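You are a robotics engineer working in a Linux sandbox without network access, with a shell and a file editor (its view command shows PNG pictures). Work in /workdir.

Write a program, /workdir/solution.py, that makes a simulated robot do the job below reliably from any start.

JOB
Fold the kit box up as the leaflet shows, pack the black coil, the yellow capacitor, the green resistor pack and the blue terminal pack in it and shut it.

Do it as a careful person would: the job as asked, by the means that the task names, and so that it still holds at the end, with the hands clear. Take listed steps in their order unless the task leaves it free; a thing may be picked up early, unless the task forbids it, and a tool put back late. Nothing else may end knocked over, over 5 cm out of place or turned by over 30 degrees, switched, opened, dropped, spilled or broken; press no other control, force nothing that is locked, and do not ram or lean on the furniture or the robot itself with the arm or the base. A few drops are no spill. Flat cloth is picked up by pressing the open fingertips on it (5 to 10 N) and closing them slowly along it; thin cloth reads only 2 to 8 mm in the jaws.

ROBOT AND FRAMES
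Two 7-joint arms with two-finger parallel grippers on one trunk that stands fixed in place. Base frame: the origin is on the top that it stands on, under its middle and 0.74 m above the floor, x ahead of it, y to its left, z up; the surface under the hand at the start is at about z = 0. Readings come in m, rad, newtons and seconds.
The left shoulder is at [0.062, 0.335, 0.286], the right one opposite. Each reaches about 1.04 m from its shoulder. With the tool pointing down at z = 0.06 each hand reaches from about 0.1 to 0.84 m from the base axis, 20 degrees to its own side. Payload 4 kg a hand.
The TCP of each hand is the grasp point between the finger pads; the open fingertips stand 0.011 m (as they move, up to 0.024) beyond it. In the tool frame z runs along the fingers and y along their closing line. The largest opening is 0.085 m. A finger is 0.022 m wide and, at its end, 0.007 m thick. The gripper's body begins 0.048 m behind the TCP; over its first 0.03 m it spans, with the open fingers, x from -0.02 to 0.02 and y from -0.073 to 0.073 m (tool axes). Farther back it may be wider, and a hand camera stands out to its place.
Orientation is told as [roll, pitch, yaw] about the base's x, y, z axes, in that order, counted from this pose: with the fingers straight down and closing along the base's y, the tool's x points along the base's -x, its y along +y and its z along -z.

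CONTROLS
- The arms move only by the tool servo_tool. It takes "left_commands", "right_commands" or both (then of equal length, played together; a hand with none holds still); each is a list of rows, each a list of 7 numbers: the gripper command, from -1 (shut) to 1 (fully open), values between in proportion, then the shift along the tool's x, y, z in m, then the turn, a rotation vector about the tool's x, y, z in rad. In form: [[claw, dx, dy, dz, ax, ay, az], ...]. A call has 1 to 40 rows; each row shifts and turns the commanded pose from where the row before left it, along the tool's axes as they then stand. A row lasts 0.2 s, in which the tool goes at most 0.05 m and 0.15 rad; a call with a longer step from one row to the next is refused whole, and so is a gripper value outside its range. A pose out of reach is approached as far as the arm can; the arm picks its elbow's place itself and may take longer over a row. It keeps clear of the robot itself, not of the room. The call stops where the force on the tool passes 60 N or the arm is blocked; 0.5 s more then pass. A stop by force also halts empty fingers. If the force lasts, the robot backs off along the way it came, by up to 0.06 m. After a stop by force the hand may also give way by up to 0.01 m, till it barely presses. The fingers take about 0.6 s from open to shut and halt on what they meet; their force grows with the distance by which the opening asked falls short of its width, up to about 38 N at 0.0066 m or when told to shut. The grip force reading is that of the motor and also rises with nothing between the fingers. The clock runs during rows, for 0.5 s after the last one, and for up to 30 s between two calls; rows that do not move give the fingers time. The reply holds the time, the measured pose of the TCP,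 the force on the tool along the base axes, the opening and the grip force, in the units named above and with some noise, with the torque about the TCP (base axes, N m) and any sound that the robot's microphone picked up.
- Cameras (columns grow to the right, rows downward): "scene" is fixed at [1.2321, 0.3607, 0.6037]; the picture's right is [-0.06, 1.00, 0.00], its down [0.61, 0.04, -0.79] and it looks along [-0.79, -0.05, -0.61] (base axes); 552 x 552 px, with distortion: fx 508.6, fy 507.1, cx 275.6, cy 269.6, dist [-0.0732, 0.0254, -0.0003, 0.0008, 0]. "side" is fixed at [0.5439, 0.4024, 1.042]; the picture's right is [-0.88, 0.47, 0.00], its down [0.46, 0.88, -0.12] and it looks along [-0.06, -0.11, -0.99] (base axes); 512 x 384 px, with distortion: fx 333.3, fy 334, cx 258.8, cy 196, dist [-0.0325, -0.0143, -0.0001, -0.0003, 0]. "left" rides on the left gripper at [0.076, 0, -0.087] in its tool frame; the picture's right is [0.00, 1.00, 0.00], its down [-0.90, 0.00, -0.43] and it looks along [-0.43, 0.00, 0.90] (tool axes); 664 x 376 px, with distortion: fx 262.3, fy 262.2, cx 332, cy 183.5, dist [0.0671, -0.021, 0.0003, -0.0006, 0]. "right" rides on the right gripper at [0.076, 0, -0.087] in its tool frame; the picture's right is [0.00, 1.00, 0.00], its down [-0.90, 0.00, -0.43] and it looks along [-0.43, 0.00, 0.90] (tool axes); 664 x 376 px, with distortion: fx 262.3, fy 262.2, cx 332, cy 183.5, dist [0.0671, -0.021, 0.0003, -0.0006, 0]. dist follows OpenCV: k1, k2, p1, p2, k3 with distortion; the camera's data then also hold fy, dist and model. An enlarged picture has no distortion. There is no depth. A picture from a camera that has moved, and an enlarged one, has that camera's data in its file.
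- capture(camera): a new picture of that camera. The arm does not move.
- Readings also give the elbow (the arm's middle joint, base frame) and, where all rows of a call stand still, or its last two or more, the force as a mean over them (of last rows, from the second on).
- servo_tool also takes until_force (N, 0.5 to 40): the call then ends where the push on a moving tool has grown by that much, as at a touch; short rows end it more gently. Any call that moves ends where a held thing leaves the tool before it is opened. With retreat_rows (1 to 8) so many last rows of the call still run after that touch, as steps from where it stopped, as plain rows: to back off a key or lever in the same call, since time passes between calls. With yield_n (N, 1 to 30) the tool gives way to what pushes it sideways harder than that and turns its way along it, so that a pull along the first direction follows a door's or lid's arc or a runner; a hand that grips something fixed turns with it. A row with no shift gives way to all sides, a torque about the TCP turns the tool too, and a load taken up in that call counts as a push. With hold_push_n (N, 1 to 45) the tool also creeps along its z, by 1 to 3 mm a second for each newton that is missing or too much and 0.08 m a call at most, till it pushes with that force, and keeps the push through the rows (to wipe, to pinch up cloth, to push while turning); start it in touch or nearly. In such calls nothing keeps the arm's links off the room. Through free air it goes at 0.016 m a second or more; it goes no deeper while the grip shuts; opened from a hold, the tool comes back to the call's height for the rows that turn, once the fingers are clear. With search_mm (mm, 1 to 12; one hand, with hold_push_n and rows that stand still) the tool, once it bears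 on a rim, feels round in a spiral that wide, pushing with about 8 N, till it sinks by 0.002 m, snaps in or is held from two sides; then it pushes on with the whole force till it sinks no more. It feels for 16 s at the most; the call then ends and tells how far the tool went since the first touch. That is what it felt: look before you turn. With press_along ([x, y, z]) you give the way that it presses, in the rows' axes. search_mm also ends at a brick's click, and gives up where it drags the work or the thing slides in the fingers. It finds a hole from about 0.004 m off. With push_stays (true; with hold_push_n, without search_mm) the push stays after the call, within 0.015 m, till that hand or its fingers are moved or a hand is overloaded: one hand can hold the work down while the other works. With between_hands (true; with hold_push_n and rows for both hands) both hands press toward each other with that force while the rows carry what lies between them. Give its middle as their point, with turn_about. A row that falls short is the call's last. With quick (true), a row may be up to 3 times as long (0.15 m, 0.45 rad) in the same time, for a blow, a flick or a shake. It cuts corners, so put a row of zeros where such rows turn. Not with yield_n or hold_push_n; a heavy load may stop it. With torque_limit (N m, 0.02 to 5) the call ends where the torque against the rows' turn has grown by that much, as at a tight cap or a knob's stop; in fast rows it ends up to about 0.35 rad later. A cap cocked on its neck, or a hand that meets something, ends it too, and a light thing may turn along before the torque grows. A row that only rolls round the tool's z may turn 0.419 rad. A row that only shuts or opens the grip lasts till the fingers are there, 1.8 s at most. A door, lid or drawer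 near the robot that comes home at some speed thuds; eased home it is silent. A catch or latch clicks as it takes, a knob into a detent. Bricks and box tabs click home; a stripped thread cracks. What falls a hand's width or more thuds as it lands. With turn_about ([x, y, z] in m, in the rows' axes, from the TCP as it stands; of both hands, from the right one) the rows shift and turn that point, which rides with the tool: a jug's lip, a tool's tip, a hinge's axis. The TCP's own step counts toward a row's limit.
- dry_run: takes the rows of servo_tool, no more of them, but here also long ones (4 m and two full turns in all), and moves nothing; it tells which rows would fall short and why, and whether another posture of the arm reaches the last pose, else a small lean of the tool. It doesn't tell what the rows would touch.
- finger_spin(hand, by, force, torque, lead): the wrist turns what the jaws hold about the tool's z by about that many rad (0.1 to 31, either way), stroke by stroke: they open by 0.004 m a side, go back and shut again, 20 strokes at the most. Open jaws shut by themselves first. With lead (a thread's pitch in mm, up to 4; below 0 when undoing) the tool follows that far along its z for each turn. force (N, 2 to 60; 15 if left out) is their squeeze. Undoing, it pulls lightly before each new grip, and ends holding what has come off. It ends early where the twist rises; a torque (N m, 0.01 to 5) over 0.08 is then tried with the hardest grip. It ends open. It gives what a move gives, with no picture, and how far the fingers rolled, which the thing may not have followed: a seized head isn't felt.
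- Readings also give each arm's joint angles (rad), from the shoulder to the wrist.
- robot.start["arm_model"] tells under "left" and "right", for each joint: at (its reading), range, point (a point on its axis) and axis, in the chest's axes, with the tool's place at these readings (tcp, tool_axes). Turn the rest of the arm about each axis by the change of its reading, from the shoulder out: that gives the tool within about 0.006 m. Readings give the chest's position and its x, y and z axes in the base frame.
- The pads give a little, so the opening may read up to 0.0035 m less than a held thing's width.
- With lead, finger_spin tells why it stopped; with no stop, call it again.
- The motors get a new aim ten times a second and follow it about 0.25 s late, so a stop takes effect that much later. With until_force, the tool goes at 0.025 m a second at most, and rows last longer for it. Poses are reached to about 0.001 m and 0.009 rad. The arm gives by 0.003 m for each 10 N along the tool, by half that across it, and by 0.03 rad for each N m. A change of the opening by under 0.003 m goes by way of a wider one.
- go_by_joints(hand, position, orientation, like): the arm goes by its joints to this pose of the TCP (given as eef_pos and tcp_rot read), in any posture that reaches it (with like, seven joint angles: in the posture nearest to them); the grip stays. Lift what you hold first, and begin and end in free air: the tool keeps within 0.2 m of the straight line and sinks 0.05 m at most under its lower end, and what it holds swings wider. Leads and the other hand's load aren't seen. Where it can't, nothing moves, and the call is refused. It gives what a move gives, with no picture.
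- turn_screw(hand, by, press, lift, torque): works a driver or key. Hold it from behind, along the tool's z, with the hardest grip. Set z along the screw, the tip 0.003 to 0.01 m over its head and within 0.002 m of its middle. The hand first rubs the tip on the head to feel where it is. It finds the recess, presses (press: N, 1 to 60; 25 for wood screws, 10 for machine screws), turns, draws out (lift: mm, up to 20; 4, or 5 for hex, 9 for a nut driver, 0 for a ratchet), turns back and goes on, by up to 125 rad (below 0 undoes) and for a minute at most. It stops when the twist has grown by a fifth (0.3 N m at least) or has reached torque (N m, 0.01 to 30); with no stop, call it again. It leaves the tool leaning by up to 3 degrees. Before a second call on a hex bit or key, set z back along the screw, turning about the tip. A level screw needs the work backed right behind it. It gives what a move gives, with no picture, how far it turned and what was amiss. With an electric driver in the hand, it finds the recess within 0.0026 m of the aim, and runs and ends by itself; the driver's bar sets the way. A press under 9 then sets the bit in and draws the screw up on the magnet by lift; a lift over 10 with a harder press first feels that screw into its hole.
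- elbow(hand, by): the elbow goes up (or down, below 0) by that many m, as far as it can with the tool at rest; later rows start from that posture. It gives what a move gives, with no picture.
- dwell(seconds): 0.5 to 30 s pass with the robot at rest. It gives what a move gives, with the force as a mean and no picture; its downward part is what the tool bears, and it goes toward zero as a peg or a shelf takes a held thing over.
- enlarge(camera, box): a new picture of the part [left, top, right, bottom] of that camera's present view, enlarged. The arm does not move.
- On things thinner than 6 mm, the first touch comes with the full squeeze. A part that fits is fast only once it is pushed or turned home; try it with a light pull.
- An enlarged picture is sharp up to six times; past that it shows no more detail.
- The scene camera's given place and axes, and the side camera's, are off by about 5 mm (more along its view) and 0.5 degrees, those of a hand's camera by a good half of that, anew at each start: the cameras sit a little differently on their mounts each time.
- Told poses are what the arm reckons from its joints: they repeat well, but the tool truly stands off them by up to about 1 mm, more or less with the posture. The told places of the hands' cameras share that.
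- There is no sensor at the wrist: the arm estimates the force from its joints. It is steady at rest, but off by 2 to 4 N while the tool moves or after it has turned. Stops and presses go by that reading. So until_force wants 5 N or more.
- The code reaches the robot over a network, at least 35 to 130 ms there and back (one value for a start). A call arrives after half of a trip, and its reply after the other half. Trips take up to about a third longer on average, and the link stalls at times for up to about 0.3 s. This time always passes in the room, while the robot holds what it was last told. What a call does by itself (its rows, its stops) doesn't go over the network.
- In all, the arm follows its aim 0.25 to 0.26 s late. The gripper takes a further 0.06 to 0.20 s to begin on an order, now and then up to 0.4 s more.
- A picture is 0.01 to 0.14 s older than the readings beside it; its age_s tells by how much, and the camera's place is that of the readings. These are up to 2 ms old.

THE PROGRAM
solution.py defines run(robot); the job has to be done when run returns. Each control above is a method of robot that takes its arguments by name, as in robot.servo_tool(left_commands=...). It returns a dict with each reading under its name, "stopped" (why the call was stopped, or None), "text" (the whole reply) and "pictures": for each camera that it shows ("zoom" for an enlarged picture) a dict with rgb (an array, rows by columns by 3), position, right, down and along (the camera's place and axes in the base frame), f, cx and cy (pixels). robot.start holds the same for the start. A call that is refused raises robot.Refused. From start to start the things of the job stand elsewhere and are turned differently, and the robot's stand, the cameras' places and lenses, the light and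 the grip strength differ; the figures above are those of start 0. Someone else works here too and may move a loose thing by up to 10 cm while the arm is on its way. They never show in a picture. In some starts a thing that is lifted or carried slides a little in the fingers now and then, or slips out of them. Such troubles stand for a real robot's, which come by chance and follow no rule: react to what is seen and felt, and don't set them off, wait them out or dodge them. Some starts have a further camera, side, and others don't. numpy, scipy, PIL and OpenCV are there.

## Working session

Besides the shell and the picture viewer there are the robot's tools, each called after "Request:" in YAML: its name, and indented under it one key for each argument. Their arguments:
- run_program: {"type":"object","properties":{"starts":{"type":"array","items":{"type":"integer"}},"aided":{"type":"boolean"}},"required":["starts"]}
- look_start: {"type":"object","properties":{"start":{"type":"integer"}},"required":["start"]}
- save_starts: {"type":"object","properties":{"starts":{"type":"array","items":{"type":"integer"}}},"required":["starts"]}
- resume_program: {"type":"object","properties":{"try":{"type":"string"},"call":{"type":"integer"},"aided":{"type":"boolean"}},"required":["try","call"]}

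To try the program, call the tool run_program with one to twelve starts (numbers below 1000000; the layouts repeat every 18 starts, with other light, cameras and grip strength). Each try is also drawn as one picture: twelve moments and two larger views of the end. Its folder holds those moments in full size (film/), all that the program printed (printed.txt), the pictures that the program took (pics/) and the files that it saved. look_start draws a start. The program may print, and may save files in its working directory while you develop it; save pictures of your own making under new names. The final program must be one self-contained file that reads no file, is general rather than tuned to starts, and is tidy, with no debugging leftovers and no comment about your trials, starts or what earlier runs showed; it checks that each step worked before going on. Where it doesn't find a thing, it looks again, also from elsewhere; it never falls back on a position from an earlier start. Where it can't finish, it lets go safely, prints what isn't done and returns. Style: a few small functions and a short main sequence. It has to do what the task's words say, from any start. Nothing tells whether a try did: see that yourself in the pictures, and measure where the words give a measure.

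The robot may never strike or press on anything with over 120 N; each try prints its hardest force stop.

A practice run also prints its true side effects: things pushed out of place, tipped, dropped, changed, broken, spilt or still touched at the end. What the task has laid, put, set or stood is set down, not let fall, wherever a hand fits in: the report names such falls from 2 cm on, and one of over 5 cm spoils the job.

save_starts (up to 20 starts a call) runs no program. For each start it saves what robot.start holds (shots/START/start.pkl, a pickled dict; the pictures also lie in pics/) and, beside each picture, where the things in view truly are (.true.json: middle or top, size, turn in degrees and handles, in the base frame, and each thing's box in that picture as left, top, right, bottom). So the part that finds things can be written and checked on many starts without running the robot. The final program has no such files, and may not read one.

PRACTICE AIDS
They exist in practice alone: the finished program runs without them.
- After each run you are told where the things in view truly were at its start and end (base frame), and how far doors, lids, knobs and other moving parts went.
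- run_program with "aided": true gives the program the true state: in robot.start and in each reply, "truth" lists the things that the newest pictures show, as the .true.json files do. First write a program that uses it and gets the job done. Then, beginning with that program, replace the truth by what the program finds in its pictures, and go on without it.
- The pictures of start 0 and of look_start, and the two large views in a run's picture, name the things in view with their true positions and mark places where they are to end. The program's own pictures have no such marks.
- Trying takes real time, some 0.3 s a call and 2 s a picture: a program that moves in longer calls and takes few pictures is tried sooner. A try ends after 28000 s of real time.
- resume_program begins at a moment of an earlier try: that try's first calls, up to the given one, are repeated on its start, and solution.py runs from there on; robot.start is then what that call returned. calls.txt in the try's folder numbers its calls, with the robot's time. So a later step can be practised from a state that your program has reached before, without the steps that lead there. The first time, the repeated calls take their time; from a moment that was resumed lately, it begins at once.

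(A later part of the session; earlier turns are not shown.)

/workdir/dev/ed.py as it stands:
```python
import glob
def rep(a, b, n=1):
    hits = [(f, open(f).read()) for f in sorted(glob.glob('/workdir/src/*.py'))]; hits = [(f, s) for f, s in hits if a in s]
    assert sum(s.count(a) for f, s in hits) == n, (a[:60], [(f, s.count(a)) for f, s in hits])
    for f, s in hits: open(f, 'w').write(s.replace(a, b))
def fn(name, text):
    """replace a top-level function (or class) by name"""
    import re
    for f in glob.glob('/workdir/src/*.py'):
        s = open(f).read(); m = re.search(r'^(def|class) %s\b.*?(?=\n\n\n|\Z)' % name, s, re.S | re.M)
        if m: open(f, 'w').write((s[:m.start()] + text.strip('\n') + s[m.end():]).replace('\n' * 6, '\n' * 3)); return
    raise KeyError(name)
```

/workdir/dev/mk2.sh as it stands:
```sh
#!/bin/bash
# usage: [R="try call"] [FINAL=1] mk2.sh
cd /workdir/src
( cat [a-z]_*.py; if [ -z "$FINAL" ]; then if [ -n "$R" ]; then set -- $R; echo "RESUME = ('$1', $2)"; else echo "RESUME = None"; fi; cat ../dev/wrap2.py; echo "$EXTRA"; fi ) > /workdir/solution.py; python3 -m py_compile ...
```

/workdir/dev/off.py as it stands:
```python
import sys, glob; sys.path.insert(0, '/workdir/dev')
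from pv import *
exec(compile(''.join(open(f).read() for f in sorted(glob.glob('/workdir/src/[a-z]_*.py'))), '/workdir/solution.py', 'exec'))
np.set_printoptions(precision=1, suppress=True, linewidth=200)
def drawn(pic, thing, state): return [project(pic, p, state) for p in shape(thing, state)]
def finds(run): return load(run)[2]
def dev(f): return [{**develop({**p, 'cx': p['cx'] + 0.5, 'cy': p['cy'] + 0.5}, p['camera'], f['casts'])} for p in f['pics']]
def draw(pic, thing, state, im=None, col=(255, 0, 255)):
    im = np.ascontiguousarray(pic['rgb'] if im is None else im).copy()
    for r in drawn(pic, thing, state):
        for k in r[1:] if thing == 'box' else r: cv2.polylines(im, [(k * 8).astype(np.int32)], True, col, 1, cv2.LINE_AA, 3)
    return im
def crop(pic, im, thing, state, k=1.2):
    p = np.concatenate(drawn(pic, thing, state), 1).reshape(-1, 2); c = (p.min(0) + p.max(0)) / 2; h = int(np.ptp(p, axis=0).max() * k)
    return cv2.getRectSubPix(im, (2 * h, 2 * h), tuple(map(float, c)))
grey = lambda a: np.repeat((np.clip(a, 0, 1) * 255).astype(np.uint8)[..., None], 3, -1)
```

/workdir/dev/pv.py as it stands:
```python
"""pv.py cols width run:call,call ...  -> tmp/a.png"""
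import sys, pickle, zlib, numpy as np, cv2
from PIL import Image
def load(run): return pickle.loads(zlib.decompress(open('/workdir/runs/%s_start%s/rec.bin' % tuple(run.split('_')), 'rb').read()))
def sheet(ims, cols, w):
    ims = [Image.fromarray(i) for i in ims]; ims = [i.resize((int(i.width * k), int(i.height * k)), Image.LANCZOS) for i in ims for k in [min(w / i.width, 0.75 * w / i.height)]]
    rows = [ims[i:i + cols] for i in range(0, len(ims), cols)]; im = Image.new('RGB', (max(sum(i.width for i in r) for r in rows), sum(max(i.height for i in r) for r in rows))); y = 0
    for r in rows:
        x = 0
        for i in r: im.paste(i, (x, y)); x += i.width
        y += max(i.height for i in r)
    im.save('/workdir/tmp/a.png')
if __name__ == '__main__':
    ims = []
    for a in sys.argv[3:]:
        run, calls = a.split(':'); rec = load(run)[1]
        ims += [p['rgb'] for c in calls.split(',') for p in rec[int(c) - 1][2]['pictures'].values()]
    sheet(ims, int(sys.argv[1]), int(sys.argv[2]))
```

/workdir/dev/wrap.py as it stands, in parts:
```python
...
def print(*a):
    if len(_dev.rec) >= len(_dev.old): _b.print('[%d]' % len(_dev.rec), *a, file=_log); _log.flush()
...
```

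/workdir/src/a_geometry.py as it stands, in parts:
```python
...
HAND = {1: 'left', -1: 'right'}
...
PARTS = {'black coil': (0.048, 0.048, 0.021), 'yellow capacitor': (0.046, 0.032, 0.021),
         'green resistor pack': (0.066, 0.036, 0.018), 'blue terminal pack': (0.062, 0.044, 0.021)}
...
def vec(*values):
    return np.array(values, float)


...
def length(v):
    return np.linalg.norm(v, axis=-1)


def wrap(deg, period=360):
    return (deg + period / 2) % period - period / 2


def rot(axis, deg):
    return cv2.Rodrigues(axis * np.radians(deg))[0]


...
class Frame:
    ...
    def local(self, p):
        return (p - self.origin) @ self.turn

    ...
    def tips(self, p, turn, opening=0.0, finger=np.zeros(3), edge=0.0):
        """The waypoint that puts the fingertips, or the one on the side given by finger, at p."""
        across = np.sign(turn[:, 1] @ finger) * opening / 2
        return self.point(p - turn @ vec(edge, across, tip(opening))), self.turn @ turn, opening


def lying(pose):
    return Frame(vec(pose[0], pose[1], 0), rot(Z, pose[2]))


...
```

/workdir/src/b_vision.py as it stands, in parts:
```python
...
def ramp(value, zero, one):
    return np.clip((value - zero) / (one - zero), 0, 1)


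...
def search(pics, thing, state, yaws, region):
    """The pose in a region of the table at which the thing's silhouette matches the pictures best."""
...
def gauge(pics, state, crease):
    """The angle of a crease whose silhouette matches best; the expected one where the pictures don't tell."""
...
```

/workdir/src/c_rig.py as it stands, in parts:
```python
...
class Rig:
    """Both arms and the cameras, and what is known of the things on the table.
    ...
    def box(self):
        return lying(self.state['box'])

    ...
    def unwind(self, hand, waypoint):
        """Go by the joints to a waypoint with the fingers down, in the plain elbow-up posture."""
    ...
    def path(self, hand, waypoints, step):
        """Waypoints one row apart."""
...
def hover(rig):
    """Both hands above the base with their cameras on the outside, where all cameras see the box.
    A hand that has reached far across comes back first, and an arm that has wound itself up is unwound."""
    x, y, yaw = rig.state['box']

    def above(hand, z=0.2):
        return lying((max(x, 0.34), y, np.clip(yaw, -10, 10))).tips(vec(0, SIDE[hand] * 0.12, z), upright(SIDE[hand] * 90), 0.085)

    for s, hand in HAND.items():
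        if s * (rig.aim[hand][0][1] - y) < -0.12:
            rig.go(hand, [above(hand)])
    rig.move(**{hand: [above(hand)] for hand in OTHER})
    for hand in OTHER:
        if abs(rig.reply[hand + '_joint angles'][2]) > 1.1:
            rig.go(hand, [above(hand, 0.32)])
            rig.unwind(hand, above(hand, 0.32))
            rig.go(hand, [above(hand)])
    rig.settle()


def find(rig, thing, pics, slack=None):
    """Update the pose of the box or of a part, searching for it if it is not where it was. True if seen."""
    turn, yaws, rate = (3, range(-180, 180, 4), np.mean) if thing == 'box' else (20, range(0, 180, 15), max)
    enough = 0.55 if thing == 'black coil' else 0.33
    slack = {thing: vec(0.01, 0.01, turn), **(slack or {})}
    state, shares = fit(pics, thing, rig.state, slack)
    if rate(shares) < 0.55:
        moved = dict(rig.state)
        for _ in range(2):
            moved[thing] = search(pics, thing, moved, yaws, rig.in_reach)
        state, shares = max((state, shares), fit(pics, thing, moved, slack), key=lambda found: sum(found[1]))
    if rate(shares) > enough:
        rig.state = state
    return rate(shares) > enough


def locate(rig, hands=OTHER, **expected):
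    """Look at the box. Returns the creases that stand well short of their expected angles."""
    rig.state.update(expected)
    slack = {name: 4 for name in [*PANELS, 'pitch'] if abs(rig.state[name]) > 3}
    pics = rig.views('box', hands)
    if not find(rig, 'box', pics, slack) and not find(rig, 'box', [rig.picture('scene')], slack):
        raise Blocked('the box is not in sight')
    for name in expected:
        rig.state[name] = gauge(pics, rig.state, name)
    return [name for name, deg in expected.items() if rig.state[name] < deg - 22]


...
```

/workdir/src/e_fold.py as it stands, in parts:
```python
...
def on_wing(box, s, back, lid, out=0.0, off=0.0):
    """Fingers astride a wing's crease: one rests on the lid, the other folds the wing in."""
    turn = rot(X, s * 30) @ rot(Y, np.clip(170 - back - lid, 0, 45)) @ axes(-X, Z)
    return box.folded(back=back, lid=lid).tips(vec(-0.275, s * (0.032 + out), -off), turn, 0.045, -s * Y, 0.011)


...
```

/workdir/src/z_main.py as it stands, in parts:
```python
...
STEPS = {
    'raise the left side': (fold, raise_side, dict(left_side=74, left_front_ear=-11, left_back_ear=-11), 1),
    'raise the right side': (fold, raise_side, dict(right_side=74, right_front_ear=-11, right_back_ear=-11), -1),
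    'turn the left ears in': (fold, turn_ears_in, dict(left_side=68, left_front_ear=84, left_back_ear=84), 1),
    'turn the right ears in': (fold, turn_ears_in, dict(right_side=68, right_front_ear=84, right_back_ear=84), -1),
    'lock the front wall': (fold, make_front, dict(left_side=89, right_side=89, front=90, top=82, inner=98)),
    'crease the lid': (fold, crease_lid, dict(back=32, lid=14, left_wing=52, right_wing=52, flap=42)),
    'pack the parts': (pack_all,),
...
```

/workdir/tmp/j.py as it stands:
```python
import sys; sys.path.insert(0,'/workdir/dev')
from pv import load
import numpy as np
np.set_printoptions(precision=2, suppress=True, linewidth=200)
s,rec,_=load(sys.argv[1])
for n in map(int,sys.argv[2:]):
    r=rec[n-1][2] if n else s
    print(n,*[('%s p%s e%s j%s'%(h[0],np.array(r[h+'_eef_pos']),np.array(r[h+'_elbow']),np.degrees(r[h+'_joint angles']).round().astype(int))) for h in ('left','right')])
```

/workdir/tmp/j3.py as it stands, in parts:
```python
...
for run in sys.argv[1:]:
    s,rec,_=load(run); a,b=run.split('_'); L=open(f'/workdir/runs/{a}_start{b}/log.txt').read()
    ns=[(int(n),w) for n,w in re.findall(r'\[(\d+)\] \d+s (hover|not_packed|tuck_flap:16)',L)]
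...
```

```bash
cd /workdir/src && PYTHONPATH=../dev python3 - <<'E'
from ed import *
rep('''    turn, yaws, rate = (3, range(-180, 180, 4), np.mean) if thing == 'box' else (20, range(0, 180, 15), max)
''','''    span = 48 if rig.state['left_side'] else 180
    turn, yaws, rate = (3, np.arange(-span, span, 4), np.mean) if thing == 'box' else (20, np.arange(0, 180, 15), max)
''')
rep("search(pics, thing, moved, yaws, rig.in_reach)","search(pics, thing, moved, wrap(rig.state[thing][2] + yaws), rig.in_reach)")
rep('''    for s, hand in HAND.items():
        rig.unwind(hand, frame.tips(vec(0.13''','''    leftward = 2 * frame.origin[1] > rig.aim['left'][0][1] + rig.aim['right'][0][1]
    for s, hand in sorted(HAND.items(), reverse=bool(leftward)):
        rig.unwind(hand, frame.tips(vec(0.13''')
rep("    turn = rot(X, s * 30) @ rot(Y, np.clip(170","    lean = 30 - ramp(lid, 57, 70) * (3 + 300 * out)\n    turn = rot(X, s * lean) @ rot(Y, np.clip(170")
E
cd .. && cat > tmp/lc.py <<'E'
import sys; sys.path.insert(0,'/workdir/dev')
from off import *
import types
for run in sys.argv[1:]:
    F=finds(run); s,rec,_=load(run); f=F[-1]
    rig=Rig(types.SimpleNamespace(start=s)); rig.state={**f['was']}; rig.state['box']=f['T']['box'][:3]+(0.004,-0.004,1); P=dev(f)
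    rig.views=lambda *a:P; rig.picture=lambda *a:P[0]
    print(run,locate(rig,**STEPS['shut the box'][2]),{k:(round(float(rig.state[k])),f['T'].get(k)) for k in STEPS['shut the box'][2]},rig.state['box']*(1000,1000,1))
E
python3 tmp/lc.py 057_86 057_212 048_216 048_208 047_200
```

```text
057_86 ['flap'] {'back': (90, 90.4), 'lid': (70, 68.4), 'left_wing': (88, 87.1), 'right_wing': (88, 87.1), 'flap': (44, 42.2)} [318.4  30.4 -35.4]
057_212 ['flap'] {'back': (90, 85.7), 'lid': (70, 69.0), 'left_wing': (88, 87.1), 'right_wing': (88, 87.1), 'flap': (44, 41.3)} [320.9  29.1 -35.5]
048_216 [] {'back': (89, 87.9), 'lid': (90, 92.0), 'left_wing': (88, 87.8), 'right_wing': (88, 87.8), 'flap': (88, 87.7)} [476.7 210.1  -2.3]
048_208 [] {'back': (87, 88.4), 'lid': (91, 91.6), 'left_wing': (88, 87.8), 'right_wing': (88, 87.8), 'flap': (88, 88.2)} [443.7 159.9  -3.9]
047_200 [] {'back': (89, 87.8), 'lid': (90, 92.2), 'left_wing': (88, 87.8), 'right_wing': (88, 87.8), 'flap': (88, 87.5)} [452.3 161.9  -3.8]
```

```bash
cd /workdir && cat > tmp/lc2.py <<'E'
import sys,os,re; sys.path.insert(0,'/workdir/dev')
from off import *
import types
for d in sorted(os.listdir('runs')):
    if d<'040' or not os.path.exists(f'runs/{d}/rec.bin'): continue
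    run=d.replace('start',''); s,rec,F=load(run); o=[]
    for f in F:
        if f['who']=='fold' and f['was']['flap']>0:
            st=dict(f['now']); ex=STEPS['shut the box' if f['was']['lid']>50 else 'crease the lid'][2]; P=dev(f)
            for k in ex: st[k]=gauge(P,st,k)
            o.append(' '.join('%d/%d'%(st[k],f['T'].get(k,-1)) for k in ex))
    if o: print(run,' | '.join(o))
E
python3 tmp/lc2.py 2>&1 | tail -32
```

```text
040_36 32/31 16/15 52/51 53/51 42/44 | 88/87 90/92 87/87 88/87 88/87
040_37 31/31 14/15 51/50 53/51 42/42 | 88/88 90/92 87/87 88/87 88/87
040_47 32/33 15/16 51/50 52/50 42/43 | 88/88 90/91 87/87 87/87 88/87
040_52 32/31 13/15 51/49 51/50 43/40 | 89/87 90/92 87/87 87/87 88/87
043_46 31/32 17/15 50/50 51/50 41/41 | 87/88 91/91 87/87 88/87 88/88
044_49 33/32 14/15 52/49 54/52 42/41 | 90/88 88/91 87/87 87/87 88/88
047_200 31/31 14/13 51/50 52/52 40/42 | 88/87 89/92 88/87 88/87 88/87
047_201 31/31 16/15 50/50 52/50 42/41 | 88/87 91/92 87/87 88/87 88/87
047_203 32/32 16/13 51/50 52/50 42/41 | 88/88 90/92 87/87 88/87 88/87
047_207 30/31 16/18 52/49 53/51 41/42 | 88/87 90/92 87/87 87/87 88/87
047_89 -1/0 -2/0 11/0 11/0 34/0 | -1/0 -2/0 11/0 11/0 34/0 | -1/0 -2/0 11/0 11/0 34/0 | -1/0 -2/0 11/0 11/0 34/0 | -1/0 -2/0 11/0 11/0 34/0 | -1/0 -2/0 11/0 11/0 34/0 | -2/0 -3/0 11/0 18/0 42/0 | -2/0 -3/0 11/0 18/0 42/0 | -2/0 -3/0 11/0 18/0 42/0 | -2/0 -3/0 11/0 18/0 42/0 | -2/0 -3/0 11/0 18/0 42/0 | -2/0 -3/0 11/0 18/0 42/0 | -3/0 -3/0 16/0 19/0 42/0
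048_125 30/31 16/18 51/50 52/50 44/42 | 89/88 90/91 87/87 88/87 88/88
048_208 31/32 16/14 53/52 52/50 42/41 | 87/88 91/91 87/87 87/87 88/88
048_216 32/31 14/17 52/50 52/51 43/43 | 89/87 90/92 87/87 87/87 88/87
055_86 30/30 16/15 52/49 51/50 41/41
056_86 30/30 16/15 52/49 51/50 41/41
057_212 31/31 16/15 51/48 50/50 42/41 | 0/85 16/69 51/87 50/87 42/41 | 89/85 89/69 88/87 88/87 88/41
057_86 30/30 17/16 52/49 51/50 42/42 | 13/84 18/68 52/87 51/87 41/42 | 85/90 90/68 88/87 88/87 88/42
```

```bash
cd /workdir/src && PYTHONPATH=../dev python3 - <<'E'
from ed import *
rep("rig.state[name] < deg - 22]","rig.state[name] < deg - (8 if name == 'lid' else 22)]")
E
cd .. && dev/mk2.sh && cp -r src keep/src058
```

```text
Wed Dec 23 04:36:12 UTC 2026
```

Request:
run_program:
  starts: [302,305,307,310,312,303]
  aided: true

```text
start 302: the program ran to its end; ended at 617 s after 366 calls; force stops 0; side effects: none; picture: runs/058_start302/film.png
truly, at the start (base frame, m): kit box middle [0.225, 0.102, 0.002], turned -4.0 degrees; black coil middle [0.195, -0.278, 0.011], turned 140.0 degrees; kit box inside top [0.225, 0.104, 0.003], turned -4.0 degrees; yellow capacitor middle [0.032, -0.225, 0.011], turned -175.0 degrees; green resistor pack middle [0.287, -0.277, 0.009], turned -53.0 degrees; blue terminal pack middle [0.049, -0.144, 0.011], turned -24.0 degrees; kit box right front ear middle [0.329, -0.023, 0.002], turned to -0.0 degrees (shut 90.0, open 0.0); kit box right side middle [0.337, 0.094, 0.002], turned to 0.0 degrees (shut 90.0, open 0.0); kit box right back ear middle [0.344, 0.211, 0.002], turned to 0.0 degrees (shut 90.0, open 0.0)
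truly, at the end (base frame, m): kit box middle [0.326, 0.029, 0.002], turned 54.0 degrees; black coil middle [0.317, 0.077, 0.014], turned -161.0 degrees; kit box inside top [0.324, 0.03, 0.003], turned 54.0 degrees; green resistor pack middle [0.282, 0.024, 0.012], turned 8.0 degrees; kit box right lid wing middle [0.372, 0.097, 0.032], turned to 87.8 degrees (shut 90.0, open 0.0); kit box wall top middle [0.397, -0.024, 0.053], turned to 82.1 degrees (shut 90.0, open 0.0); kit box right side middle [0.377, 0.099, 0.027], turned to 89.3 degrees (shut 90.0, open 0.0); kit box left front ear middle [0.363, -0.07, 0.027], turned to 89.6 degrees (shut 90.0, open 0.0); kit box left lid wing middle [0.274, -0.036, 0.032], turned to 87.8 degrees (shut 90.0, open 0.0); kit box left side middle [0.275, -0.042, 0.027], turned to 89.3 degrees (shut 90.0, open 0.0); kit box right back ear middle [0.289, 0.128, 0.027], turned to 89.6 degrees (shut 90.0, open 0.0); kit box lid middle [0.32, 0.033, 0.052], turned to 92.3 degrees (shut 90.0, open 0.0); kit box lid flap middle [0.391, -0.019, 0.031], turned to 87.5 degrees (shut 90.0, open 0.0); kit box inner wall middle [0.394, -0.021, 0.028], turned to 97.0 degrees (shut 90.0, open 0.0); kit box front wall middle [0.4, -0.026, 0.027], turned to 89.5 degrees (shut 90.0, open 0.0); kit box back wall middle [0.251, 0.083, 0.027], turned to 88.0 degrees (shut 90.0, open 0.0)
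truly, parts that move: kit box right front ear turns from 90 (shut) to 0 (open) degrees: -0 at the start, -13.2 to 112.1 on the way, 89.6 at the end; kit box right side turns from 90 (shut) to 0 (open) degrees: 0 at the start, -0.1 to 90.6 on the way, 89.3 at the end; kit box right back ear turns from 90 (shut) to 0 (open) degrees: 0 at the start, -13.1 to 90.1 on the way, 89.6 at the end; kit box right lid wing turns from 90 (shut) to 0 (open) degrees: 0 at the start, -0.3 to 116.6 on the way, 87.8 at the end; kit box lid turns from 90 (shut) to 0 (open) degrees: 0 at the start, -0.1 to 92.3 on the way, 92.3 at the end; kit box back wall turns from 90 (shut) to 0 (open) degrees: -0 at the start, -5.6 to 90.5 on the way, 88 at the end; kit box lid flap turns from 90 (shut) to 0 (open) degrees: 0 at the start, -1.2 to 118.4 on the way, 87.5 at the end; kit box front wall turns from 90 (shut) to 0 (open) degrees: -0 at the start, -0 to 91.1 on the way, 89.5 at the end

start 305: the program ran to its end; ended at 520 s after 285 calls; force stops 0; side effects: none; picture: runs/058_start305/film.png
truly, at the start (base frame, m): kit box middle [0.5, 0.187, 0.002], turned 58.0 degrees; black coil middle [0.738, 0.192, 0.011], turned -125.0 degrees; kit box inside top [0.499, 0.188, 0.003], turned 58.0 degrees; yellow capacitor middle [0.818, 0.229, 0.011], turned -68.0 degrees; green resistor pack middle [0.761, 0.088, 0.009], turned -79.0 degrees; blue terminal pack middle [0.835, 0.062, 0.011], turned 114.0 degrees; leaflet middle [0.34, -0.135, 0.133], turned -164.0 degrees; kit box back wall middle [0.4, 0.248, 0.002], turned to -0.0 degrees (shut 90.0, open 0.0); kit box left back ear middle [0.342, 0.152, 0.002], turned to 0.0 degrees (shut 90.0, open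 0.0); kit box lid middle [0.305, 0.306, 0.002], turned to 0.0 degrees (shut 90.0, open 0.0); kit box right back ear middle [0.459, 0.343, 0.002], turned to 0.0 degrees (shut 90.0, open 0.0); kit box left lid wing middle [0.249, 0.221, 0.002], turned to 0.0 degrees (shut 90.0, open 0.0); kit box left side middle [0.442, 0.091, 0.002], turned to 0.0 degrees (shut 90.0, open 0.0); kit box right lid wing middle [0.355, 0.395, 0.002], turned to 0.0 degrees (shut 90.0, open 0.0); kit box right side middle [0.559, 0.282, 0.002], turned to 0.0 degrees (shut 90.0, open 0.0); kit box lid flap middle [0.213, 0.363, 0.002], turned to 0.0 degrees (shut 90.0, open 0.0)
truly, at the end (base frame, m): kit box middle [0.46, 0.217, 0.002], turned 91.0 degrees; black coil middle [0.419, 0.257, 0.014], turned -164.0 degrees; kit box inside top [0.458, 0.217, 0.003], turned 91.0 degrees; yellow capacitor middle [0.5, 0.176, 0.014], turned -135.0 degrees; green resistor pack middle [0.426, 0.185, 0.012], turned 45.0 degrees; blue terminal pack middle [0.494, 0.253, 0.014], turned -134.0 degrees; kit box right lid wing middle [0.456, 0.3, 0.033], turned to 87.8 degrees (shut 90.0, open 0.0); kit box left lid wing middle [0.458, 0.135, 0.033], turned to 87.8 degrees (shut 90.0, open 0.0); kit box right side middle [0.459, 0.304, 0.027], turned to 89.2 degrees (shut 90.0, open 0.0); kit box left side middle [0.461, 0.13, 0.027], turned to 89.2 degrees (shut 90.0, open 0.0); kit box lid middle [0.454, 0.217, 0.053], turned to 90.9 degrees (shut 90.0, open 0.0); kit box right back ear middle [0.371, 0.275, 0.027], turned to 89.5 degrees (shut 90.0, open 0.0); kit box left back ear middle [0.372, 0.158, 0.027], turned to 89.5 degrees (shut 90.0, open 0.0); kit box right front ear middle [0.547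, 0.276, 0.027], turned to 89.6 degrees (shut 90.0, open 0.0); kit box left front ear middle [0.549, 0.161, 0.027], turned to 89.6 degrees (shut 90.0, open 0.0); kit box wall top middle [0.548, 0.218, 0.053], turned to 82.5 degrees (shut 90.0, open 0.0)
truly, parts that move: kit box back wall turns from 90 (shut) to 0 (open) degrees: -0 at the start, -6.6 to 90.5 on the way, 89 at the end; kit box left back ear turns from 90 (shut) to 0 (open) degrees: 0 at the start, -10.7 to 90 on the way, 89.5 at the end; kit box lid turns from 90 (shut) to 0 (open) degrees: 0 at the start, -0.1 to 90.9 on the way, 90.9 at the end; kit box right back ear turns from 90 (shut) to 0 (open) degrees: 0 at the start, -10.1 to 90.1 on the way, 89.5 at the end; kit box left lid wing turns from 90 (shut) to 0 (open) degrees: 0 at the start, -0.6 to 105.8 on the way, 87.8 at the end; kit box left side turns from 90 (shut) to 0 (open) degrees: 0 at the start, 0 to 90.4 on the way, 89.2 at the end; kit box right lid wing turns from 90 (shut) to 0 (open) degrees: 0 at the start, 0 to 114.7 on the way, 87.8 at the end; kit box right side turns from 90 (shut) to 0 (open) degrees: 0 at the start, 0 to 90.3 on the way, 89.2 at the end

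start 307: the program ran to its end; ended at 487 s after 283 calls; force stops 0; side effects: none; picture: runs/058_start307/film.png
truly, at the start (base frame, m): kit box middle [0.549, 0.078, 0.002], turned 81.0 degrees; black coil middle [0.891, 0.221, 0.011], turned 21.0 degrees; kit box inside top [0.547, 0.078, 0.003], turned 81.0 degrees; yellow capacitor middle [0.579, 0.272, 0.011], turned 99.0 degrees; green resistor pack middle [0.716, 0.324, 0.009], turned -76.0 degrees; blue terminal pack middle [0.793, 0.225, 0.011], turned -70.0 degrees; leaflet middle [0.438, -0.198, 0.133], turned 162.0 degrees; kit box right back ear middle [0.452, 0.207, 0.002], turned to 0.0 degrees (shut 90.0, open 0.0); kit box left back ear middle [0.416, -0.014, 0.002], turned to 0.0 degrees (shut 90.0, open 0.0); kit box left lid wing middle [0.303, 0.015, 0.002], turned to 0.0 degrees (shut 90.0, open 0.0); kit box right lid wing middle [0.336, 0.217, 0.002], turned to 0.0 degrees (shut 90.0, open 0.0); kit box back wall middle [0.433, 0.097, 0.002], turned to -0.0 degrees (shut 90.0, open 0.0); kit box right side middle [0.568, 0.188, 0.002], turned to 0.0 degrees (shut 90.0, open 0.0); kit box lid middle [0.323, 0.115, 0.002], turned to 0.0 degrees (shut 90.0, open 0.0); kit box left side middle [0.531, -0.033, 0.002], turned to 0.0 degrees (shut 90.0, open 0.0); kit box lid flap middle [0.217, 0.133, 0.002], turned to 0.0 degrees (shut 90.0, open 0.0)
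truly, at the end (base frame, m): kit box middle [0.454, 0.158, 0.002], turned 85.0 degrees; black coil middle [0.417, 0.199, 0.014], turned -6.0 degrees; yellow capacitor middle [0.489, 0.114, 0.014], turned 131.0 degrees; green resistor pack middle [0.416, 0.128, 0.012], turned 40.0 degrees; blue terminal pack middle [0.49, 0.188, 0.014], turned 41.0 degrees; kit box right lid wing middle [0.458, 0.241, 0.033], turned to 87.8 degrees (shut 90.0, open 0.0); kit box left lid wing middle [0.445, 0.076, 0.033], turned to 87.8 degrees (shut 90.0, open 0.0); kit box right side middle [0.461, 0.244, 0.027], turned to 89.2 degrees (shut 90.0, open 0.0); kit box left side middle [0.447, 0.071, 0.027], turned to 89.2 degrees (shut 90.0, open 0.0); kit box lid middle [0.448, 0.158, 0.053], turned to 91.3 degrees (shut 90.0, open 0.0); kit box right back ear middle [0.371, 0.223, 0.027], turned to 89.5 degrees (shut 90.0, open 0.0); kit box left back ear middle [0.361, 0.107, 0.027], turned to 89.5 degrees (shut 90.0, open 0.0); kit box right front ear middle [0.547, 0.208, 0.027], turned to 89.6 degrees (shut 90.0, open 0.0); kit box left front ear middle [0.538, 0.093, 0.027], turned to 89.6 degrees (shut 90.0, open 0.0); kit box wall top middle [0.543, 0.151, 0.053], turned to 82.8 degrees (shut 90.0, open 0.0); kit box lid flap middle [0.535, 0.151, 0.032], turned to 88.6 degrees (shut 90.0, open 0.0)
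truly, parts that move: kit box right back ear turns from 90 (shut) to 0 (open) degrees: 0 at the start, -10.7 to 90 on the way, 89.5 at the end; kit box left back ear turns from 90 (shut) to 0 (open) degrees: 0 at the start, -11.1 to 90 on the way, 89.5 at the end; kit box left lid wing turns from 90 (shut) to 0 (open) degrees: 0 at the start, -0.1 to 103 on the way, 87.8 at the end; kit box right lid wing turns from 90 (shut) to 0 (open) degrees: 0 at the start, -0.1 to 115.9 on the way, 87.8 at the end; kit box back wall turns from 90 (shut) to 0 (open) degrees: -0 at the start, -7.1 to 90.5 on the way, 88.6 at the end; kit box right side turns from 90 (shut) to 0 (open) degrees: 0 at the start, 0 to 90.3 on the way, 89.2 at the end; kit box lid turns from 90 (shut) to 0 (open) degrees: 0 at the start, -0.1 to 91.3 on the way, 91.3 at the end; kit box left side turns from 90 (shut) to 0 (open) degrees: 0 at the start, 0 to 90 on the way, 89.2 at the end
pack was broken off: the black coil slipped out

start 310: the program ran to its end; ended at 511 s after 286 calls; force stops 0; side effects: none; picture: runs/058_start310/film.png
truly, at the start (base frame, m): kit box middle [0.482, 0.212, 0.002], turned 77.0 degrees; black coil middle [0.652, 0.359, 0.011], turned 101.0 degrees; kit box inside top [0.48, 0.212, 0.003], turned 77.0 degrees; yellow capacitor middle [0.724, 0.289, 0.011], turned -51.0 degrees; green resistor pack middle [0.765, 0.186, 0.009], turned 142.0 degrees; blue terminal pack middle [0.908, 0.165, 0.011], turned -5.0 degrees; leaflet middle [0.403, -0.131, 0.133], turned 167.0 degrees; kit box left side middle [0.457, 0.102, 0.002], turned to 0.0 degrees (shut 90.0, open 0.0); kit box left back ear middle [0.343, 0.129, 0.002], turned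 to 0.0 degrees (shut 90.0, open 0.0); kit box left front ear middle [0.571, 0.076, 0.002], turned to -0.0 degrees (shut 90.0, open 0.0); kit box left lid wing middle [0.232, 0.164, 0.002], turned to 0.0 degrees (shut 90.0, open 0.0); kit box right side middle [0.507, 0.321, 0.002], turned to 0.0 degrees (shut 90.0, open 0.0); kit box right back ear middle [0.393, 0.347, 0.002], turned to 0.0 degrees (shut 90.0, open 0.0); kit box back wall middle [0.368, 0.238, 0.002], turned to -0.0 degrees (shut 90.0, open 0.0); kit box right front ear middle [0.621, 0.295, 0.002], turned to -0.0 degrees (shut 90.0, open 0.0); kit box front wall middle [0.596, 0.186, 0.002], turned to -0.0 degrees (shut 90.0, open 0.0)
truly, at the end (base frame, m): kit box middle [0.474, 0.189, 0.002], turned 85.0 degrees; black coil middle [0.437, 0.23, 0.014], turned 55.0 degrees; kit box inside top [0.472, 0.189, 0.003], turned 85.0 degrees; yellow capacitor middle [0.511, 0.146, 0.014], turned -50.0 degrees; green resistor pack middle [0.436, 0.158, 0.012], turned -141.0 degrees; blue terminal pack middle [0.512, 0.219, 0.014], turned 40.0 degrees; kit box right lid wing middle [0.478, 0.272, 0.033], turned to 87.8 degrees (shut 90.0, open 0.0); kit box left lid wing middle [0.464, 0.107, 0.033], turned to 87.8 degrees (shut 90.0, open 0.0); kit box right side middle [0.481, 0.275, 0.027], turned to 89.2 degrees (shut 90.0, open 0.0); kit box left side middle [0.467, 0.102, 0.027], turned to 89.2 degrees (shut 90.0, open 0.0); kit box lid middle [0.467, 0.189, 0.053], turned to 92.0 degrees (shut 90.0, open 0.0); kit box right back ear middle [0.391, 0.254, 0.027], turned to 89.8 degrees (shut 90.0, open 0.0); kit box left back ear middle [0.381, 0.138, 0.027], turned to 89.8 degrees (shut 90.0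, open 0.0); kit box right front ear middle [0.567, 0.239, 0.027], turned to 89.6 degrees (shut 90.0, open 0.0); kit box wall top middle [0.562, 0.181, 0.053], turned to 81.7 degrees (shut 90.0, open 0.0); kit box left front ear middle [0.557, 0.124, 0.027], turned to 89.6 degrees (shut 90.0, open 0.0)
truly, parts that move: kit box left side turns from 90 (shut) to 0 (open) degrees: 0 at the start, 0 to 90.4 on the way, 89.2 at the end; kit box left back ear turns from 90 (shut) to 0 (open) degrees: 0 at the start, -10.9 to 90 on the way, 89.8 at the end; kit box left front ear turns from 90 (shut) to 0 (open) degrees: -0 at the start, -10.9 to 111.4 on the way, 89.6 at the end; kit box left lid wing turns from 90 (shut) to 0 (open) degrees: 0 at the start, -0.7 to 105.1 on the way, 87.8 at the end; kit box right side turns from 90 (shut) to 0 (open) degrees: 0 at the start, 0 to 90.6 on the way, 89.2 at the end; kit box right back ear turns from 90 (shut) to 0 (open) degrees: 0 at the start, -9.6 to 90.1 on the way, 89.8 at the end; kit box back wall turns from 90 (shut) to 0 (open) degrees: -0 at the start, -2 to 90.5 on the way, 87.8 at the end; kit box right front ear turns from 90 (shut) to 0 (open) degrees: -0 at the start, -9.6 to 113.2 on the way, 89.6 at the end

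start 312: the program ran to its end; ended at 501 s after 283 calls; force stops 0; side effects: none; picture: runs/058_start312/film.png
truly, at the start (base frame, m): kit box middle [0.419, 0.249, 0.002], turned 81.0 degrees; black coil middle [0.651, 0.328, 0.011], turned -100.0 degrees; kit box inside top [0.417, 0.249, 0.003], turned 81.0 degrees; yellow capacitor middle [0.767, 0.242, 0.011], turned -162.0 degrees; green resistor pack middle [0.672, 0.182, 0.009], turned -23.0 degrees; blue terminal pack middle [0.783, -0.011, 0.011], turned -166.0 degrees; leaflet middle [0.359, -0.157, 0.133], turned 174.0 degrees; kit box right side middle [0.436, 0.36, 0.002], turned to -0.0 degrees (shut 90.0, open 0.0); kit box right front ear middle [0.552, 0.342, 0.002], turned to -0.0 degrees (shut 90.0, open 0.0); kit box right back ear middle [0.321, 0.378, 0.002], turned to 0.0 degrees (shut 90.0, open 0.0); kit box front wall middle [0.535, 0.231, 0.002], turned to -0.0 degrees (shut 90.0, open 0.0); kit box wall top middle [0.563, 0.227, 0.002], turned to -0.0 degrees (shut 90.0, open 0.0); kit box back wall middle [0.303, 0.267, 0.002], turned to -0.0 degrees (shut 90.0, open 0.0); kit box inner wall middle [0.591, 0.222, 0.002], turned to 0.0 degrees (shut 90.0, open 0.0); kit box left side middle [0.401, 0.138, 0.002], turned to 0.0 degrees (shut 90.0, open 0.0); kit box left back ear middle [0.286, 0.157, 0.002], turned to 0.0 degrees (shut 90.0, open 0.0)
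truly, at the end (base frame, m): kit box middle [0.454, 0.167, 0.002], turned 88.0 degrees; black coil middle [0.415, 0.206, 0.014], turned -150.0 degrees; kit box inside top [0.453, 0.168, 0.003], turned 88.0 degrees; yellow capacitor middle [0.494, 0.123, 0.014], turned 133.0 degrees; green resistor pack middle [0.419, 0.138, 0.012], turned 43.0 degrees; blue terminal pack middle [0.491, 0.204, 0.014], turned -137.0 degrees; kit box right lid wing middle [0.453, 0.25, 0.033], turned to 87.8 degrees (shut 90.0, open 0.0); kit box left lid wing middle [0.449, 0.085, 0.033], turned to 87.8 degrees (shut 90.0, open 0.0); kit box right side middle [0.457, 0.254, 0.027], turned to 89.2 degrees (shut 90.0, open 0.0); kit box left side middle [0.452, 0.081, 0.027], turned to 89.2 degrees (shut 90.0, open 0.0); kit box lid middle [0.447, 0.168, 0.053], turned to 92.0 degrees (shut 90.0, open 0.0); kit box left back ear middle [0.365, 0.112, 0.027], turned to 89.8 degrees (shut 90.0, open 0.0); kit box right back ear middle [0.368, 0.228, 0.027], turned to 89.8 degrees (shut 90.0, open 0.0); kit box right front ear middle [0.544, 0.223, 0.027], turned to 89.6 degrees (shut 90.0, open 0.0); kit box wall top middle [0.543, 0.165, 0.053], turned to 81.9 degrees (shut 90.0, open 0.0); kit box left front ear middle [0.541, 0.108, 0.027], turned to 89.6 degrees (shut 90.0, open 0.0)
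truly, parts that move: kit box right side turns from 90 (shut) to 0 (open) degrees: -0 at the start, -0 to 90.8 on the way, 89.2 at the end; kit box right front ear turns from 90 (shut) to 0 (open) degrees: -0 at the start, -10.5 to 112.4 on the way, 89.6 at the end; kit box right back ear turns from 90 (shut) to 0 (open) degrees: 0 at the start, -10.4 to 89.8 on the way, 89.8 at the end; kit box front wall turns from 90 (shut) to 0 (open) degrees: -0 at the start, -0 to 91.2 on the way, 89.5 at the end; kit box wall top turns from 90 (shut) to 0 (open) degrees: -0 at the start, -0 to 96.7 on the way, 81.9 at the end; kit box back wall turns from 90 (shut) to 0 (open) degrees: -0 at the start, -6.5 to 87.7 on the way, 87.7 at the end; kit box inner wall turns from 90 (shut) to 0 (open) degrees: 0 at the start, 0 to 107.3 on the way, 97.3 at the end; kit box left side turns from 90 (shut) to 0 (open) degrees: 0 at the start, 0 to 90.2 on the way, 89.2 at the end

start 303: the program ran to its end; ended at 451 s after 248 calls; force stops 0; side effects: none; picture: runs/058_start303/film.png
truly, at the start (base frame, m): kit box middle [0.463, 0.136, 0.002], turned 111.0 degrees; black coil middle [0.857, 0.16, 0.011], turned -135.0 degrees; kit box inside top [0.461, 0.136, 0.003], turned 111.0 degrees; yellow capacitor middle [0.732, 0.119, 0.011], turned 72.0 degrees; green resistor pack middle [0.829, 0.3, 0.009], turned 130.0 degrees; blue terminal pack middle [0.773, 0.207, 0.011], turned -76.0 degrees; leaflet middle [0.487, -0.188, 0.133], turned -176.0 degrees; kit box right front ear middle [0.533, 0.283, 0.002], turned to -0.0 degrees (shut 90.0, open 0.0); kit box right side middle [0.423, 0.241, 0.002], turned to 0.0 degrees (shut 90.0, open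 0.0); kit box left back ear middle [0.393, -0.01, 0.002], turned to 0.0 degrees (shut 90.0, open 0.0); kit box left lid wing middle [0.281, -0.041, 0.002], turned to 0.0 degrees (shut 90.0, open 0.0); kit box back wall middle [0.353, 0.095, 0.002], turned to -0.0 degrees (shut 90.0, open 0.0); kit box left side middle [0.503, 0.031, 0.002], turned to 0.0 degrees (shut 90.0, open 0.0); kit box lid middle [0.249, 0.055, 0.002], turned to 0.0 degrees (shut 90.0, open 0.0); kit box right back ear middle [0.314, 0.2, 0.002], turned to 0.0 degrees (shut 90.0, open 0.0); kit box front wall middle [0.573, 0.178, 0.002], turned to -0.0 degrees (shut 90.0, open 0.0)
truly, at the end (base frame, m): kit box middle [0.45, 0.155, 0.002], turned 89.0 degrees; black coil middle [0.411, 0.195, 0.014], turned -165.0 degrees; kit box inside top [0.448, 0.155, 0.003], turned 89.0 degrees; yellow capacitor middle [0.49, 0.112, 0.014], turned -46.0 degrees; green resistor pack middle [0.415, 0.122, 0.012], turned -136.0 degrees; blue terminal pack middle [0.483, 0.188, 0.014], turned 43.0 degrees; kit box right lid wing middle [0.448, 0.238, 0.033], turned to 87.8 degrees (shut 90.0, open 0.0); kit box left lid wing middle [0.445, 0.073, 0.033], turned to 87.8 degrees (shut 90.0, open 0.0); kit box right side middle [0.452, 0.242, 0.027], turned to 89.2 degrees (shut 90.0, open 0.0); kit box left side middle [0.449, 0.069, 0.027], turned to 89.2 degrees (shut 90.0, open 0.0); kit box lid middle [0.443, 0.156, 0.053], turned to 91.9 degrees (shut 90.0, open 0.0); kit box left back ear middle [0.361, 0.099, 0.027], turned to 90.2 degrees (shut 90.0, open 0.0); kit box right back ear middle [0.363, 0.215, 0.027], turned to 90.2 degrees (shut 90.0, open 0.0); kit box right front ear middle [0.54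, 0.211, 0.027], turned to 89.6 degrees (shut 90.0, open 0.0); kit box left front ear middle [0.538, 0.096, 0.027], turned to 89.6 degrees (shut 90.0, open 0.0); kit box wall top middle [0.539, 0.154, 0.053], turned to 81.8 degrees (shut 90.0, open 0.0)
truly, parts that move: kit box right front ear turns from 90 (shut) to 0 (open) degrees: -0 at the start, -11.2 to 114.9 on the way, 89.6 at the end; kit box right side turns from 90 (shut) to 0 (open) degrees: 0 at the start, 0 to 90.1 on the way, 89.2 at the end; kit box left back ear turns from 90 (shut) to 0 (open) degrees: 0 at the start, -10.2 to 90.2 on the way, 90.2 at the end; kit box left lid wing turns from 90 (shut) to 0 (open) degrees: 0 at the start, 0 to 110.5 on the way, 87.8 at the end; kit box back wall turns from 90 (shut) to 0 (open) degrees: -0 at the start, -6 to 88.8 on the way, 87.9 at the end; kit box left side turns from 90 (shut) to 0 (open) degrees: 0 at the start, 0 to 90.1 on the way, 89.2 at the end; kit box lid turns from 90 (shut) to 0 (open) degrees: 0 at the start, -0.1 to 91.9 on the way, 91.9 at the end; kit box right back ear turns from 90 (shut) to 0 (open) degrees: 0 at the start, -11.2 to 90.2 on the way, 90.2 at the end
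```

```bash
cd /workdir && cat > dev/sum.py <<'E'
import sys,os,re,glob,collections; sys.path.insert(0,'/workdir/dev')
from off import *
for d in sorted(sum([glob.glob(f'/workdir/runs/{a}_*') for a in sys.argv[1:]],[])):
    run=os.path.basename(d).replace('start',''); s,rec,F=load(run); T=F[-1]['T']; L=open(d+'/log.txt').read()
    print(run,'L%d'%(int(run[4:])%18),end=' ')
    if 'box' in T:
        B=lying(T['box'][:3]); print(*['%s(%d,%d,%d)'%(n[:2]+n[2],*B.local(T[n][:3])[:2]*1000,T[n][3]*1000+.5) for n in PARTS],*['%.0f'%T.get(k,-1) for k in ('back','lid','left_wing','right_wing','flap','top','inner')])
    rows=re.findall(r'\[(\d+)\] \d+s (\w+:\d+) L\d+ F(\S+) R\d+ F(\S+)',L)
    big=sorted(((max(length(vec(*map(float,f.split(',')))) for f in r[2:]),r[0],r[1]) for r in rows),reverse=True)[:3]
    c=collections.Counter(r[1] for r in rows)
    print('    F',*['%.0f@%s[%s]'%(f,w,n) for f,n,w in big],'| slides',c['slide:24'],'carries',sum(v for k,v in c.items() if k[:5]=='carry'),'looks',c['look_round:8'],'pinned',c['pinned:2'],'wall',c['wall:2'],'tips',c['tip_tray:3'],'shuts',c['tuck_wings:10'])
    for l in [l for l in L.split('\n') if re.search(r'STOP|reach|REFUSED|see box.*LOST|thud|crack|Error',l)][:5]: print('     ',l[:210])
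    lf=re.findall(r'leafl\([^)]*\)',L)
    if len(lf)>1: print('     ',lf)
E
python3 dev/sum.py 058; grep -B12 -A14 -m1 -E "carry:13 L[0-9] " runs/058_start307/log.txt | cut -c1-150
```

```text
058_302 L14 bla(-35,33,14) yel(42,-39,14) gre(-32,-30,12) blu(36,33,14) 88 92 88 88 88 82 97
    F 33@hook:3[72] 33@pinned:2[68] 33@bend_side:3[74] | slides 1 carries 7 looks 3 pinned 5 wall 6 tips 1 shuts 1
      [224] 413s set_down:2 L48 F-3,-1,-0 R85 F0,1,0 STOP stopped in row 2 (left hand): the force on the tool changed by as much as was asked; the c | box(317,27,2 y-37 t0) black(311,77,23 y-160 t0)
      [336] 559s set_down:2 L44 F0,2,2 R85 F1,-1,1 STOP stopped in row 2 (left hand): the force on the tool changed by as much as was asked; the c | blue(369,33,14 y7 t1)
058_303 L15 bla(-39,39,14) yel(40,-42,14) gre(-34,-33,12) blu(32,33,14) 88 92 88 88 88 82 97
    F 33@bend_ears:8[71] 33@bend_ears:8[70] 32@pinned:2[66] | slides 1 carries 5 looks 1 pinned 4 wall 10 tips 1 shuts 1
058_305 L17 bla(-40,40,14) yel(39,-41,14) gre(-34,-31,12) blu(34,35,14) 89 91 88 88 89 82 97
    F 34@pinned:2[97] 34@bend_ears:8[102] 34@bend_ears:8[101] | slides 1 carries 7 looks 1 pinned 4 wall 5 tips 1 shuts 1
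058_307 L1 bla(-40,37,14) yel(38,-40,14) gre(-35,-33,12) blu(33,32,14) 89 91 88 88 89 83 96
    F 30@bend_ears:8[86] 30@bend_ears:8[85] 30@pinned:2[81] | slides 1 carries 7 looks 2 pinned 4 wall 5 tips 1 shuts 1
058_310 L4 bla(-40,37,14) yel(40,-39,14) gre(-35,-34,12) blu(35,33,14) 88 92 88 88 88 82 97
    F 33@bend_ears:8[116] 33@pinned:2[112] 33@bend_ears:8[117] | slides 1 carries 8 looks 1 pinned 4 wall 5 tips 1 shuts 1
058_312 L6 bla(-40,37,14) yel(41,-42,14) gre(-34,-30,12) blu(35,38,14) 88 92 88 88 88 82 97
    F 30@bend_ears:8[112] 30@pinned:2[108] 30@hook:3[87] | slides 1 carries 7 looks 1 pinned 4 wall 5 tips 1 shuts 1
[130] 240s crease_wings_and_flap:11 L3 F-1,1,0 R10 F-1,0,-0 | 
[131] 247s crease_wings_and_flap:12 L25 F-0,1,0 R10 F-1,-0,-1 | rw=51
[132] 253s crease_wings_and_flap:11 L3 F-1,1,0 R10 F-0,-1,-2 | 
[133] 260s crease_wings_and_flap:12 L25 F1,-0,0 R10 F-1,-0,-1 | lw=51
[134] 264s crease_wings_and_flap:14 L3 F-0,3,1 R10 F-1,1,1 | 
[135] 271s crease_wings_and_flap:15 L25 F1,5,-0 R10 F-1,-0,0 | flap=44
[136] 275s set_tray_down:2 L0 F1,-1,1 R40 F1,-0,0 | box(453,155,2 y-5 t0) back=30
[137] 278s hover:11 L85 F1,0,2 R85 F1,-2,-0 | 
[140]    see box [95 86 80] err -1.5 0.2 0.1 lid 16/19 ls 92/89 lfe 85/90 rfe 85/90 
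[144] 282s take:5 L70 F0,2,1 R85 F-1,-0,-0 | 
[146]    see black [86 60] err -2.7 -0.4 0.0 
[147] 290s take:15 L22 F1,-0,10 R85 F-0,-1,-0 | black(883,206,10 y32 t0)
[148] 292s carry:13 L0 F1,-0,2 R85 F-2,-0,1 | 
[149] 295s rise:3 L60 F1,1,0 R85 F1,-2,-0 | 
[150] 297s rise:3 L75 F1,1,0 R85 F0,-1,0 | 
[151] 300s look_round:6 L75 F1,-0,-0 R85 F0,-1,1 | 
[152] 304s look_round:6 L75 F0,1,-0 R85 F0,-0,1 | 
[155] 308s look_round:8 L85 F-0,1,0 R85 F0,-2,-0 | 
[158]    see box [77 56 88 76 89] err -0.8 0.5 0.2 lid 16/19 ls 92/89 lfe 85/90 rfe 85/90 
[159] 310s hover:11 L85 F1,1,1 R85 F1,-2,-0 | 
[162]    see box [95 88 85] err -1.5 0.1 0.1 ls 92/89 lfe 85/90 rfe 84/90 
[163] 313s not_packed:2 L85 F2,0,1 R85 F0,0,-1 | 
[165]    see black [0 0; 84 0] err -3.1 0.1 0.0 
[165]    see yello [72 0] err -4.6 1.7 1.7 
[165]    see green [85 0] err -3.2 0.0 0.4 
[165]    see blue [81 0] err -4.0 0.3 0.5 
[169] 317s take:5 L70 F-0,-2,1 R85 F0,-2,-0 | 
```

```bash
cd /workdir && grep -E "take|carry" runs/052_start86/log.txt | cut -c1-130; grep -E "take|carry" runs/057_start86/log.txt | head -4| cut -c1-130; python3 tmp/j.py 058_307 144 147 148 169 172; python3 - <<'E'
import sys; sys.path.insert(0,'/workdir/dev')
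from off import *
np.set_printoptions(precision=4)
for run,ns in (('058_307',(147,172)),('055_86',(31,51))):
    s,rec,_=load(run)
    for n in ns:
        r=rec[n-1][2]; h='left' if run[2]=='8' else 'right'; print(n,r['time']-rec[n-2][2]['time'],len(rec[n-1][1]['left_commands']),r[h+'_eef_pos'],r[h+'_tcp_rot'],r[h+'_opening'],r[h+'_gripper_force'],r[h+'_ft_torque'],[k for k in r if 'left' not in k and 'right' not in k])
E
grep -h -B0 -E "take:1[0-9] " runs/0[45]*/log.txt | awk '{print $4,$6}' | sort | uniq -c | sort -k1 -n | head -30 | tr '\n' ';'
```

```text
[28] 58s take:5 L85 F0,-0,-1 R58 F0,3,2 | 
[31] 62s take:15 L85 F2,-1,-1 R36 F-1,3,2 | 
[32] 64s carry:13 L85 F2,-1,0 R36 F-0,4,1 | green(331,-406,41 y-59 t0)
[30] 58s take:5 L85 F1,-0,-0 R58 F-0,3,2 | 
[33] 63s take:15 L85 F2,-1,-0 R36 F0,3,1 | 
[34] 64s carry:13 L85 F3,-1,-0 R36 F-0,5,1 | green(330,-406,40 y-59 t0)
[159] 336s take:5 L85 F-2,0,-0 R70 F2,-8,-6 | 
144 l p[0.88 0.22 0.1 ] e[0.46 0.34 0.42] j[  0  72 -36  32  40  58 -12] r p[ 0.46 -0.28  0.36] e[ 0.15 -0.26  0.69] j[ 41  14  45  83 -10  86 -56]
147 l p[0.89 0.22 0.04] e[0.47 0.34 0.4 ] j[ -1  75 -34  36  40  50 -13] r p[ 0.46 -0.28  0.36] e[ 0.15 -0.26  0.69] j[ 41  14  45  83 -10  86 -56]
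148 l p[0.7  0.18 0.06] e[0.38 0.35 0.55] j[ -2  51 -25  89  48  25 -38] r p[ 0.46 -0.28  0.36] e[ 0.15 -0.26  0.69] j[ 41  14  45  83 -10  86 -56]
169 l p[0.87 0.21 0.11] e[0.44 0.27 0.46] j[ 10  65   8  39 -12  51  11] r p[ 0.46 -0.28  0.36] e[ 0.15 -0.29  0.7 ] j[ 26  12  25  83  -5  85 -61]
172 l p[0.87 0.21 0.03] e[0.45 0.26 0.43] j[ 11  70  10  41 -15  44  11] r p[ 0.46 -0.28  0.36] e[ 0.15 -0.29  0.7 ] j[ 26  12  25  83  -5  85 -61]
      1 L22 R85;      1 L33 R85;      1 L45 R85;      1 L85 R0;      1 L85 R24;      2 L85 R44;      3 L62 R85;      3 L66 R85;      3 L85 R32;      3 L85 R46;      4 L0 R85;      4 L47 R85;      4 L85 R62;      5 L46 R85;     12 L85 R48;     22 L32 R85;     23 L85 R36;     29 L36 R85;     32 L44 R85;     35 L48 R85;    188  ;Traceback (most recent call last):
  File "<stdin>", line 7, in <module>
KeyError: 'time'
```

```bash
cd /workdir && python3 - <<'E'
import sys; sys.path.insert(0,'/workdir/dev')
from off import *
np.set_printoptions(precision=4)
for run,ns in (('058_307',(144,147,148,172)),('055_86',(28,31,32,51))):
    s,rec,_=load(run)
    for n in ns:
        r=rec[n-1][2]; h='left' if run[2]=='8' else 'right'; t=[t for t in r['truth'] if t['name'][:5]==('black' if h=='left' else 'green')]
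        print(n,r['time'],len(rec[n-1][1]['left_commands']),r[h+'_eef_pos'],r[h+'_opening'],r[h+'_gripper_force'],r[h+'_ft_torque'],[x['centre'] for x in t])
E
grep -E "take:1[0-9] (L0|L85 R0)" runs/0[45]*/log.txt | cut -c1-160
```

```text
144 282.1 14 [0.8821, 0.2222, 0.1034] 0.0704 0.0 [-0.51, -0.1, -0.06] [[0.891, 0.221, 0.011]]
147 290.3 12 [0.8851, 0.2234, 0.0376] 0.022 15.9 [-0.13, -0.02, 0.07] [[0.883, 0.206, 0.01]]
148 292.2 6 [0.6992, 0.1826, 0.0608] 0.0 18.5 [-0.17, 0.0, 0.15] [[0.879, 0.204, 0.011]]
172 320.7 12 [0.8706, 0.2053, 0.0294] 0.0477 25.9 [-0.4, -0.33, 0.24] [[0.879, 0.203, 0.011]]
28 56.9 32 [0.2906, -0.2771, 0.1054] 0.058 0.1 [-0.44, 0.03, 0.1] [[0.287, -0.277, 0.009]]
31 64.9 12 [0.2874, -0.2801, 0.0319] 0.0244 10.5 [-0.62, -0.2, 0.07] [[0.301, -0.279, 0.009]]
32 66.7 5 [0.3302, -0.4094, 0.0623] 0.0 17.9 [-0.48, -0.02, 0.15] [[0.301, -0.279, 0.009]]
51 101.2 12 [0.3026, -0.2814, 0.0295] 0.036 21.7 [-0.69, 0.05, 0.27] [[0.301, -0.279, 0.009]]
runs/040_start37/log.txt:[139] 277s take:15 L0 F0,-0,-1 R85 F1,1,-1 | black(831,166,11 y33 t0)
runs/048_start216/log.txt:[21] 42s take:15 L0 F4,1,-4 R85 F-0,-0,-2 | yello(592,-25,11 y17 t0)
runs/058_start305/log.txt:[162] 327s take:15 L0 F3,2,-1 R85 F0,-1,-0 | black(654,342,11 y-121 t0)
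runs/058_start312/log.txt:[38] 64s take:15 L0 F-0,-0,-1 R85 F1,-0,1 | green(697,254,9 y-25 t0)
```

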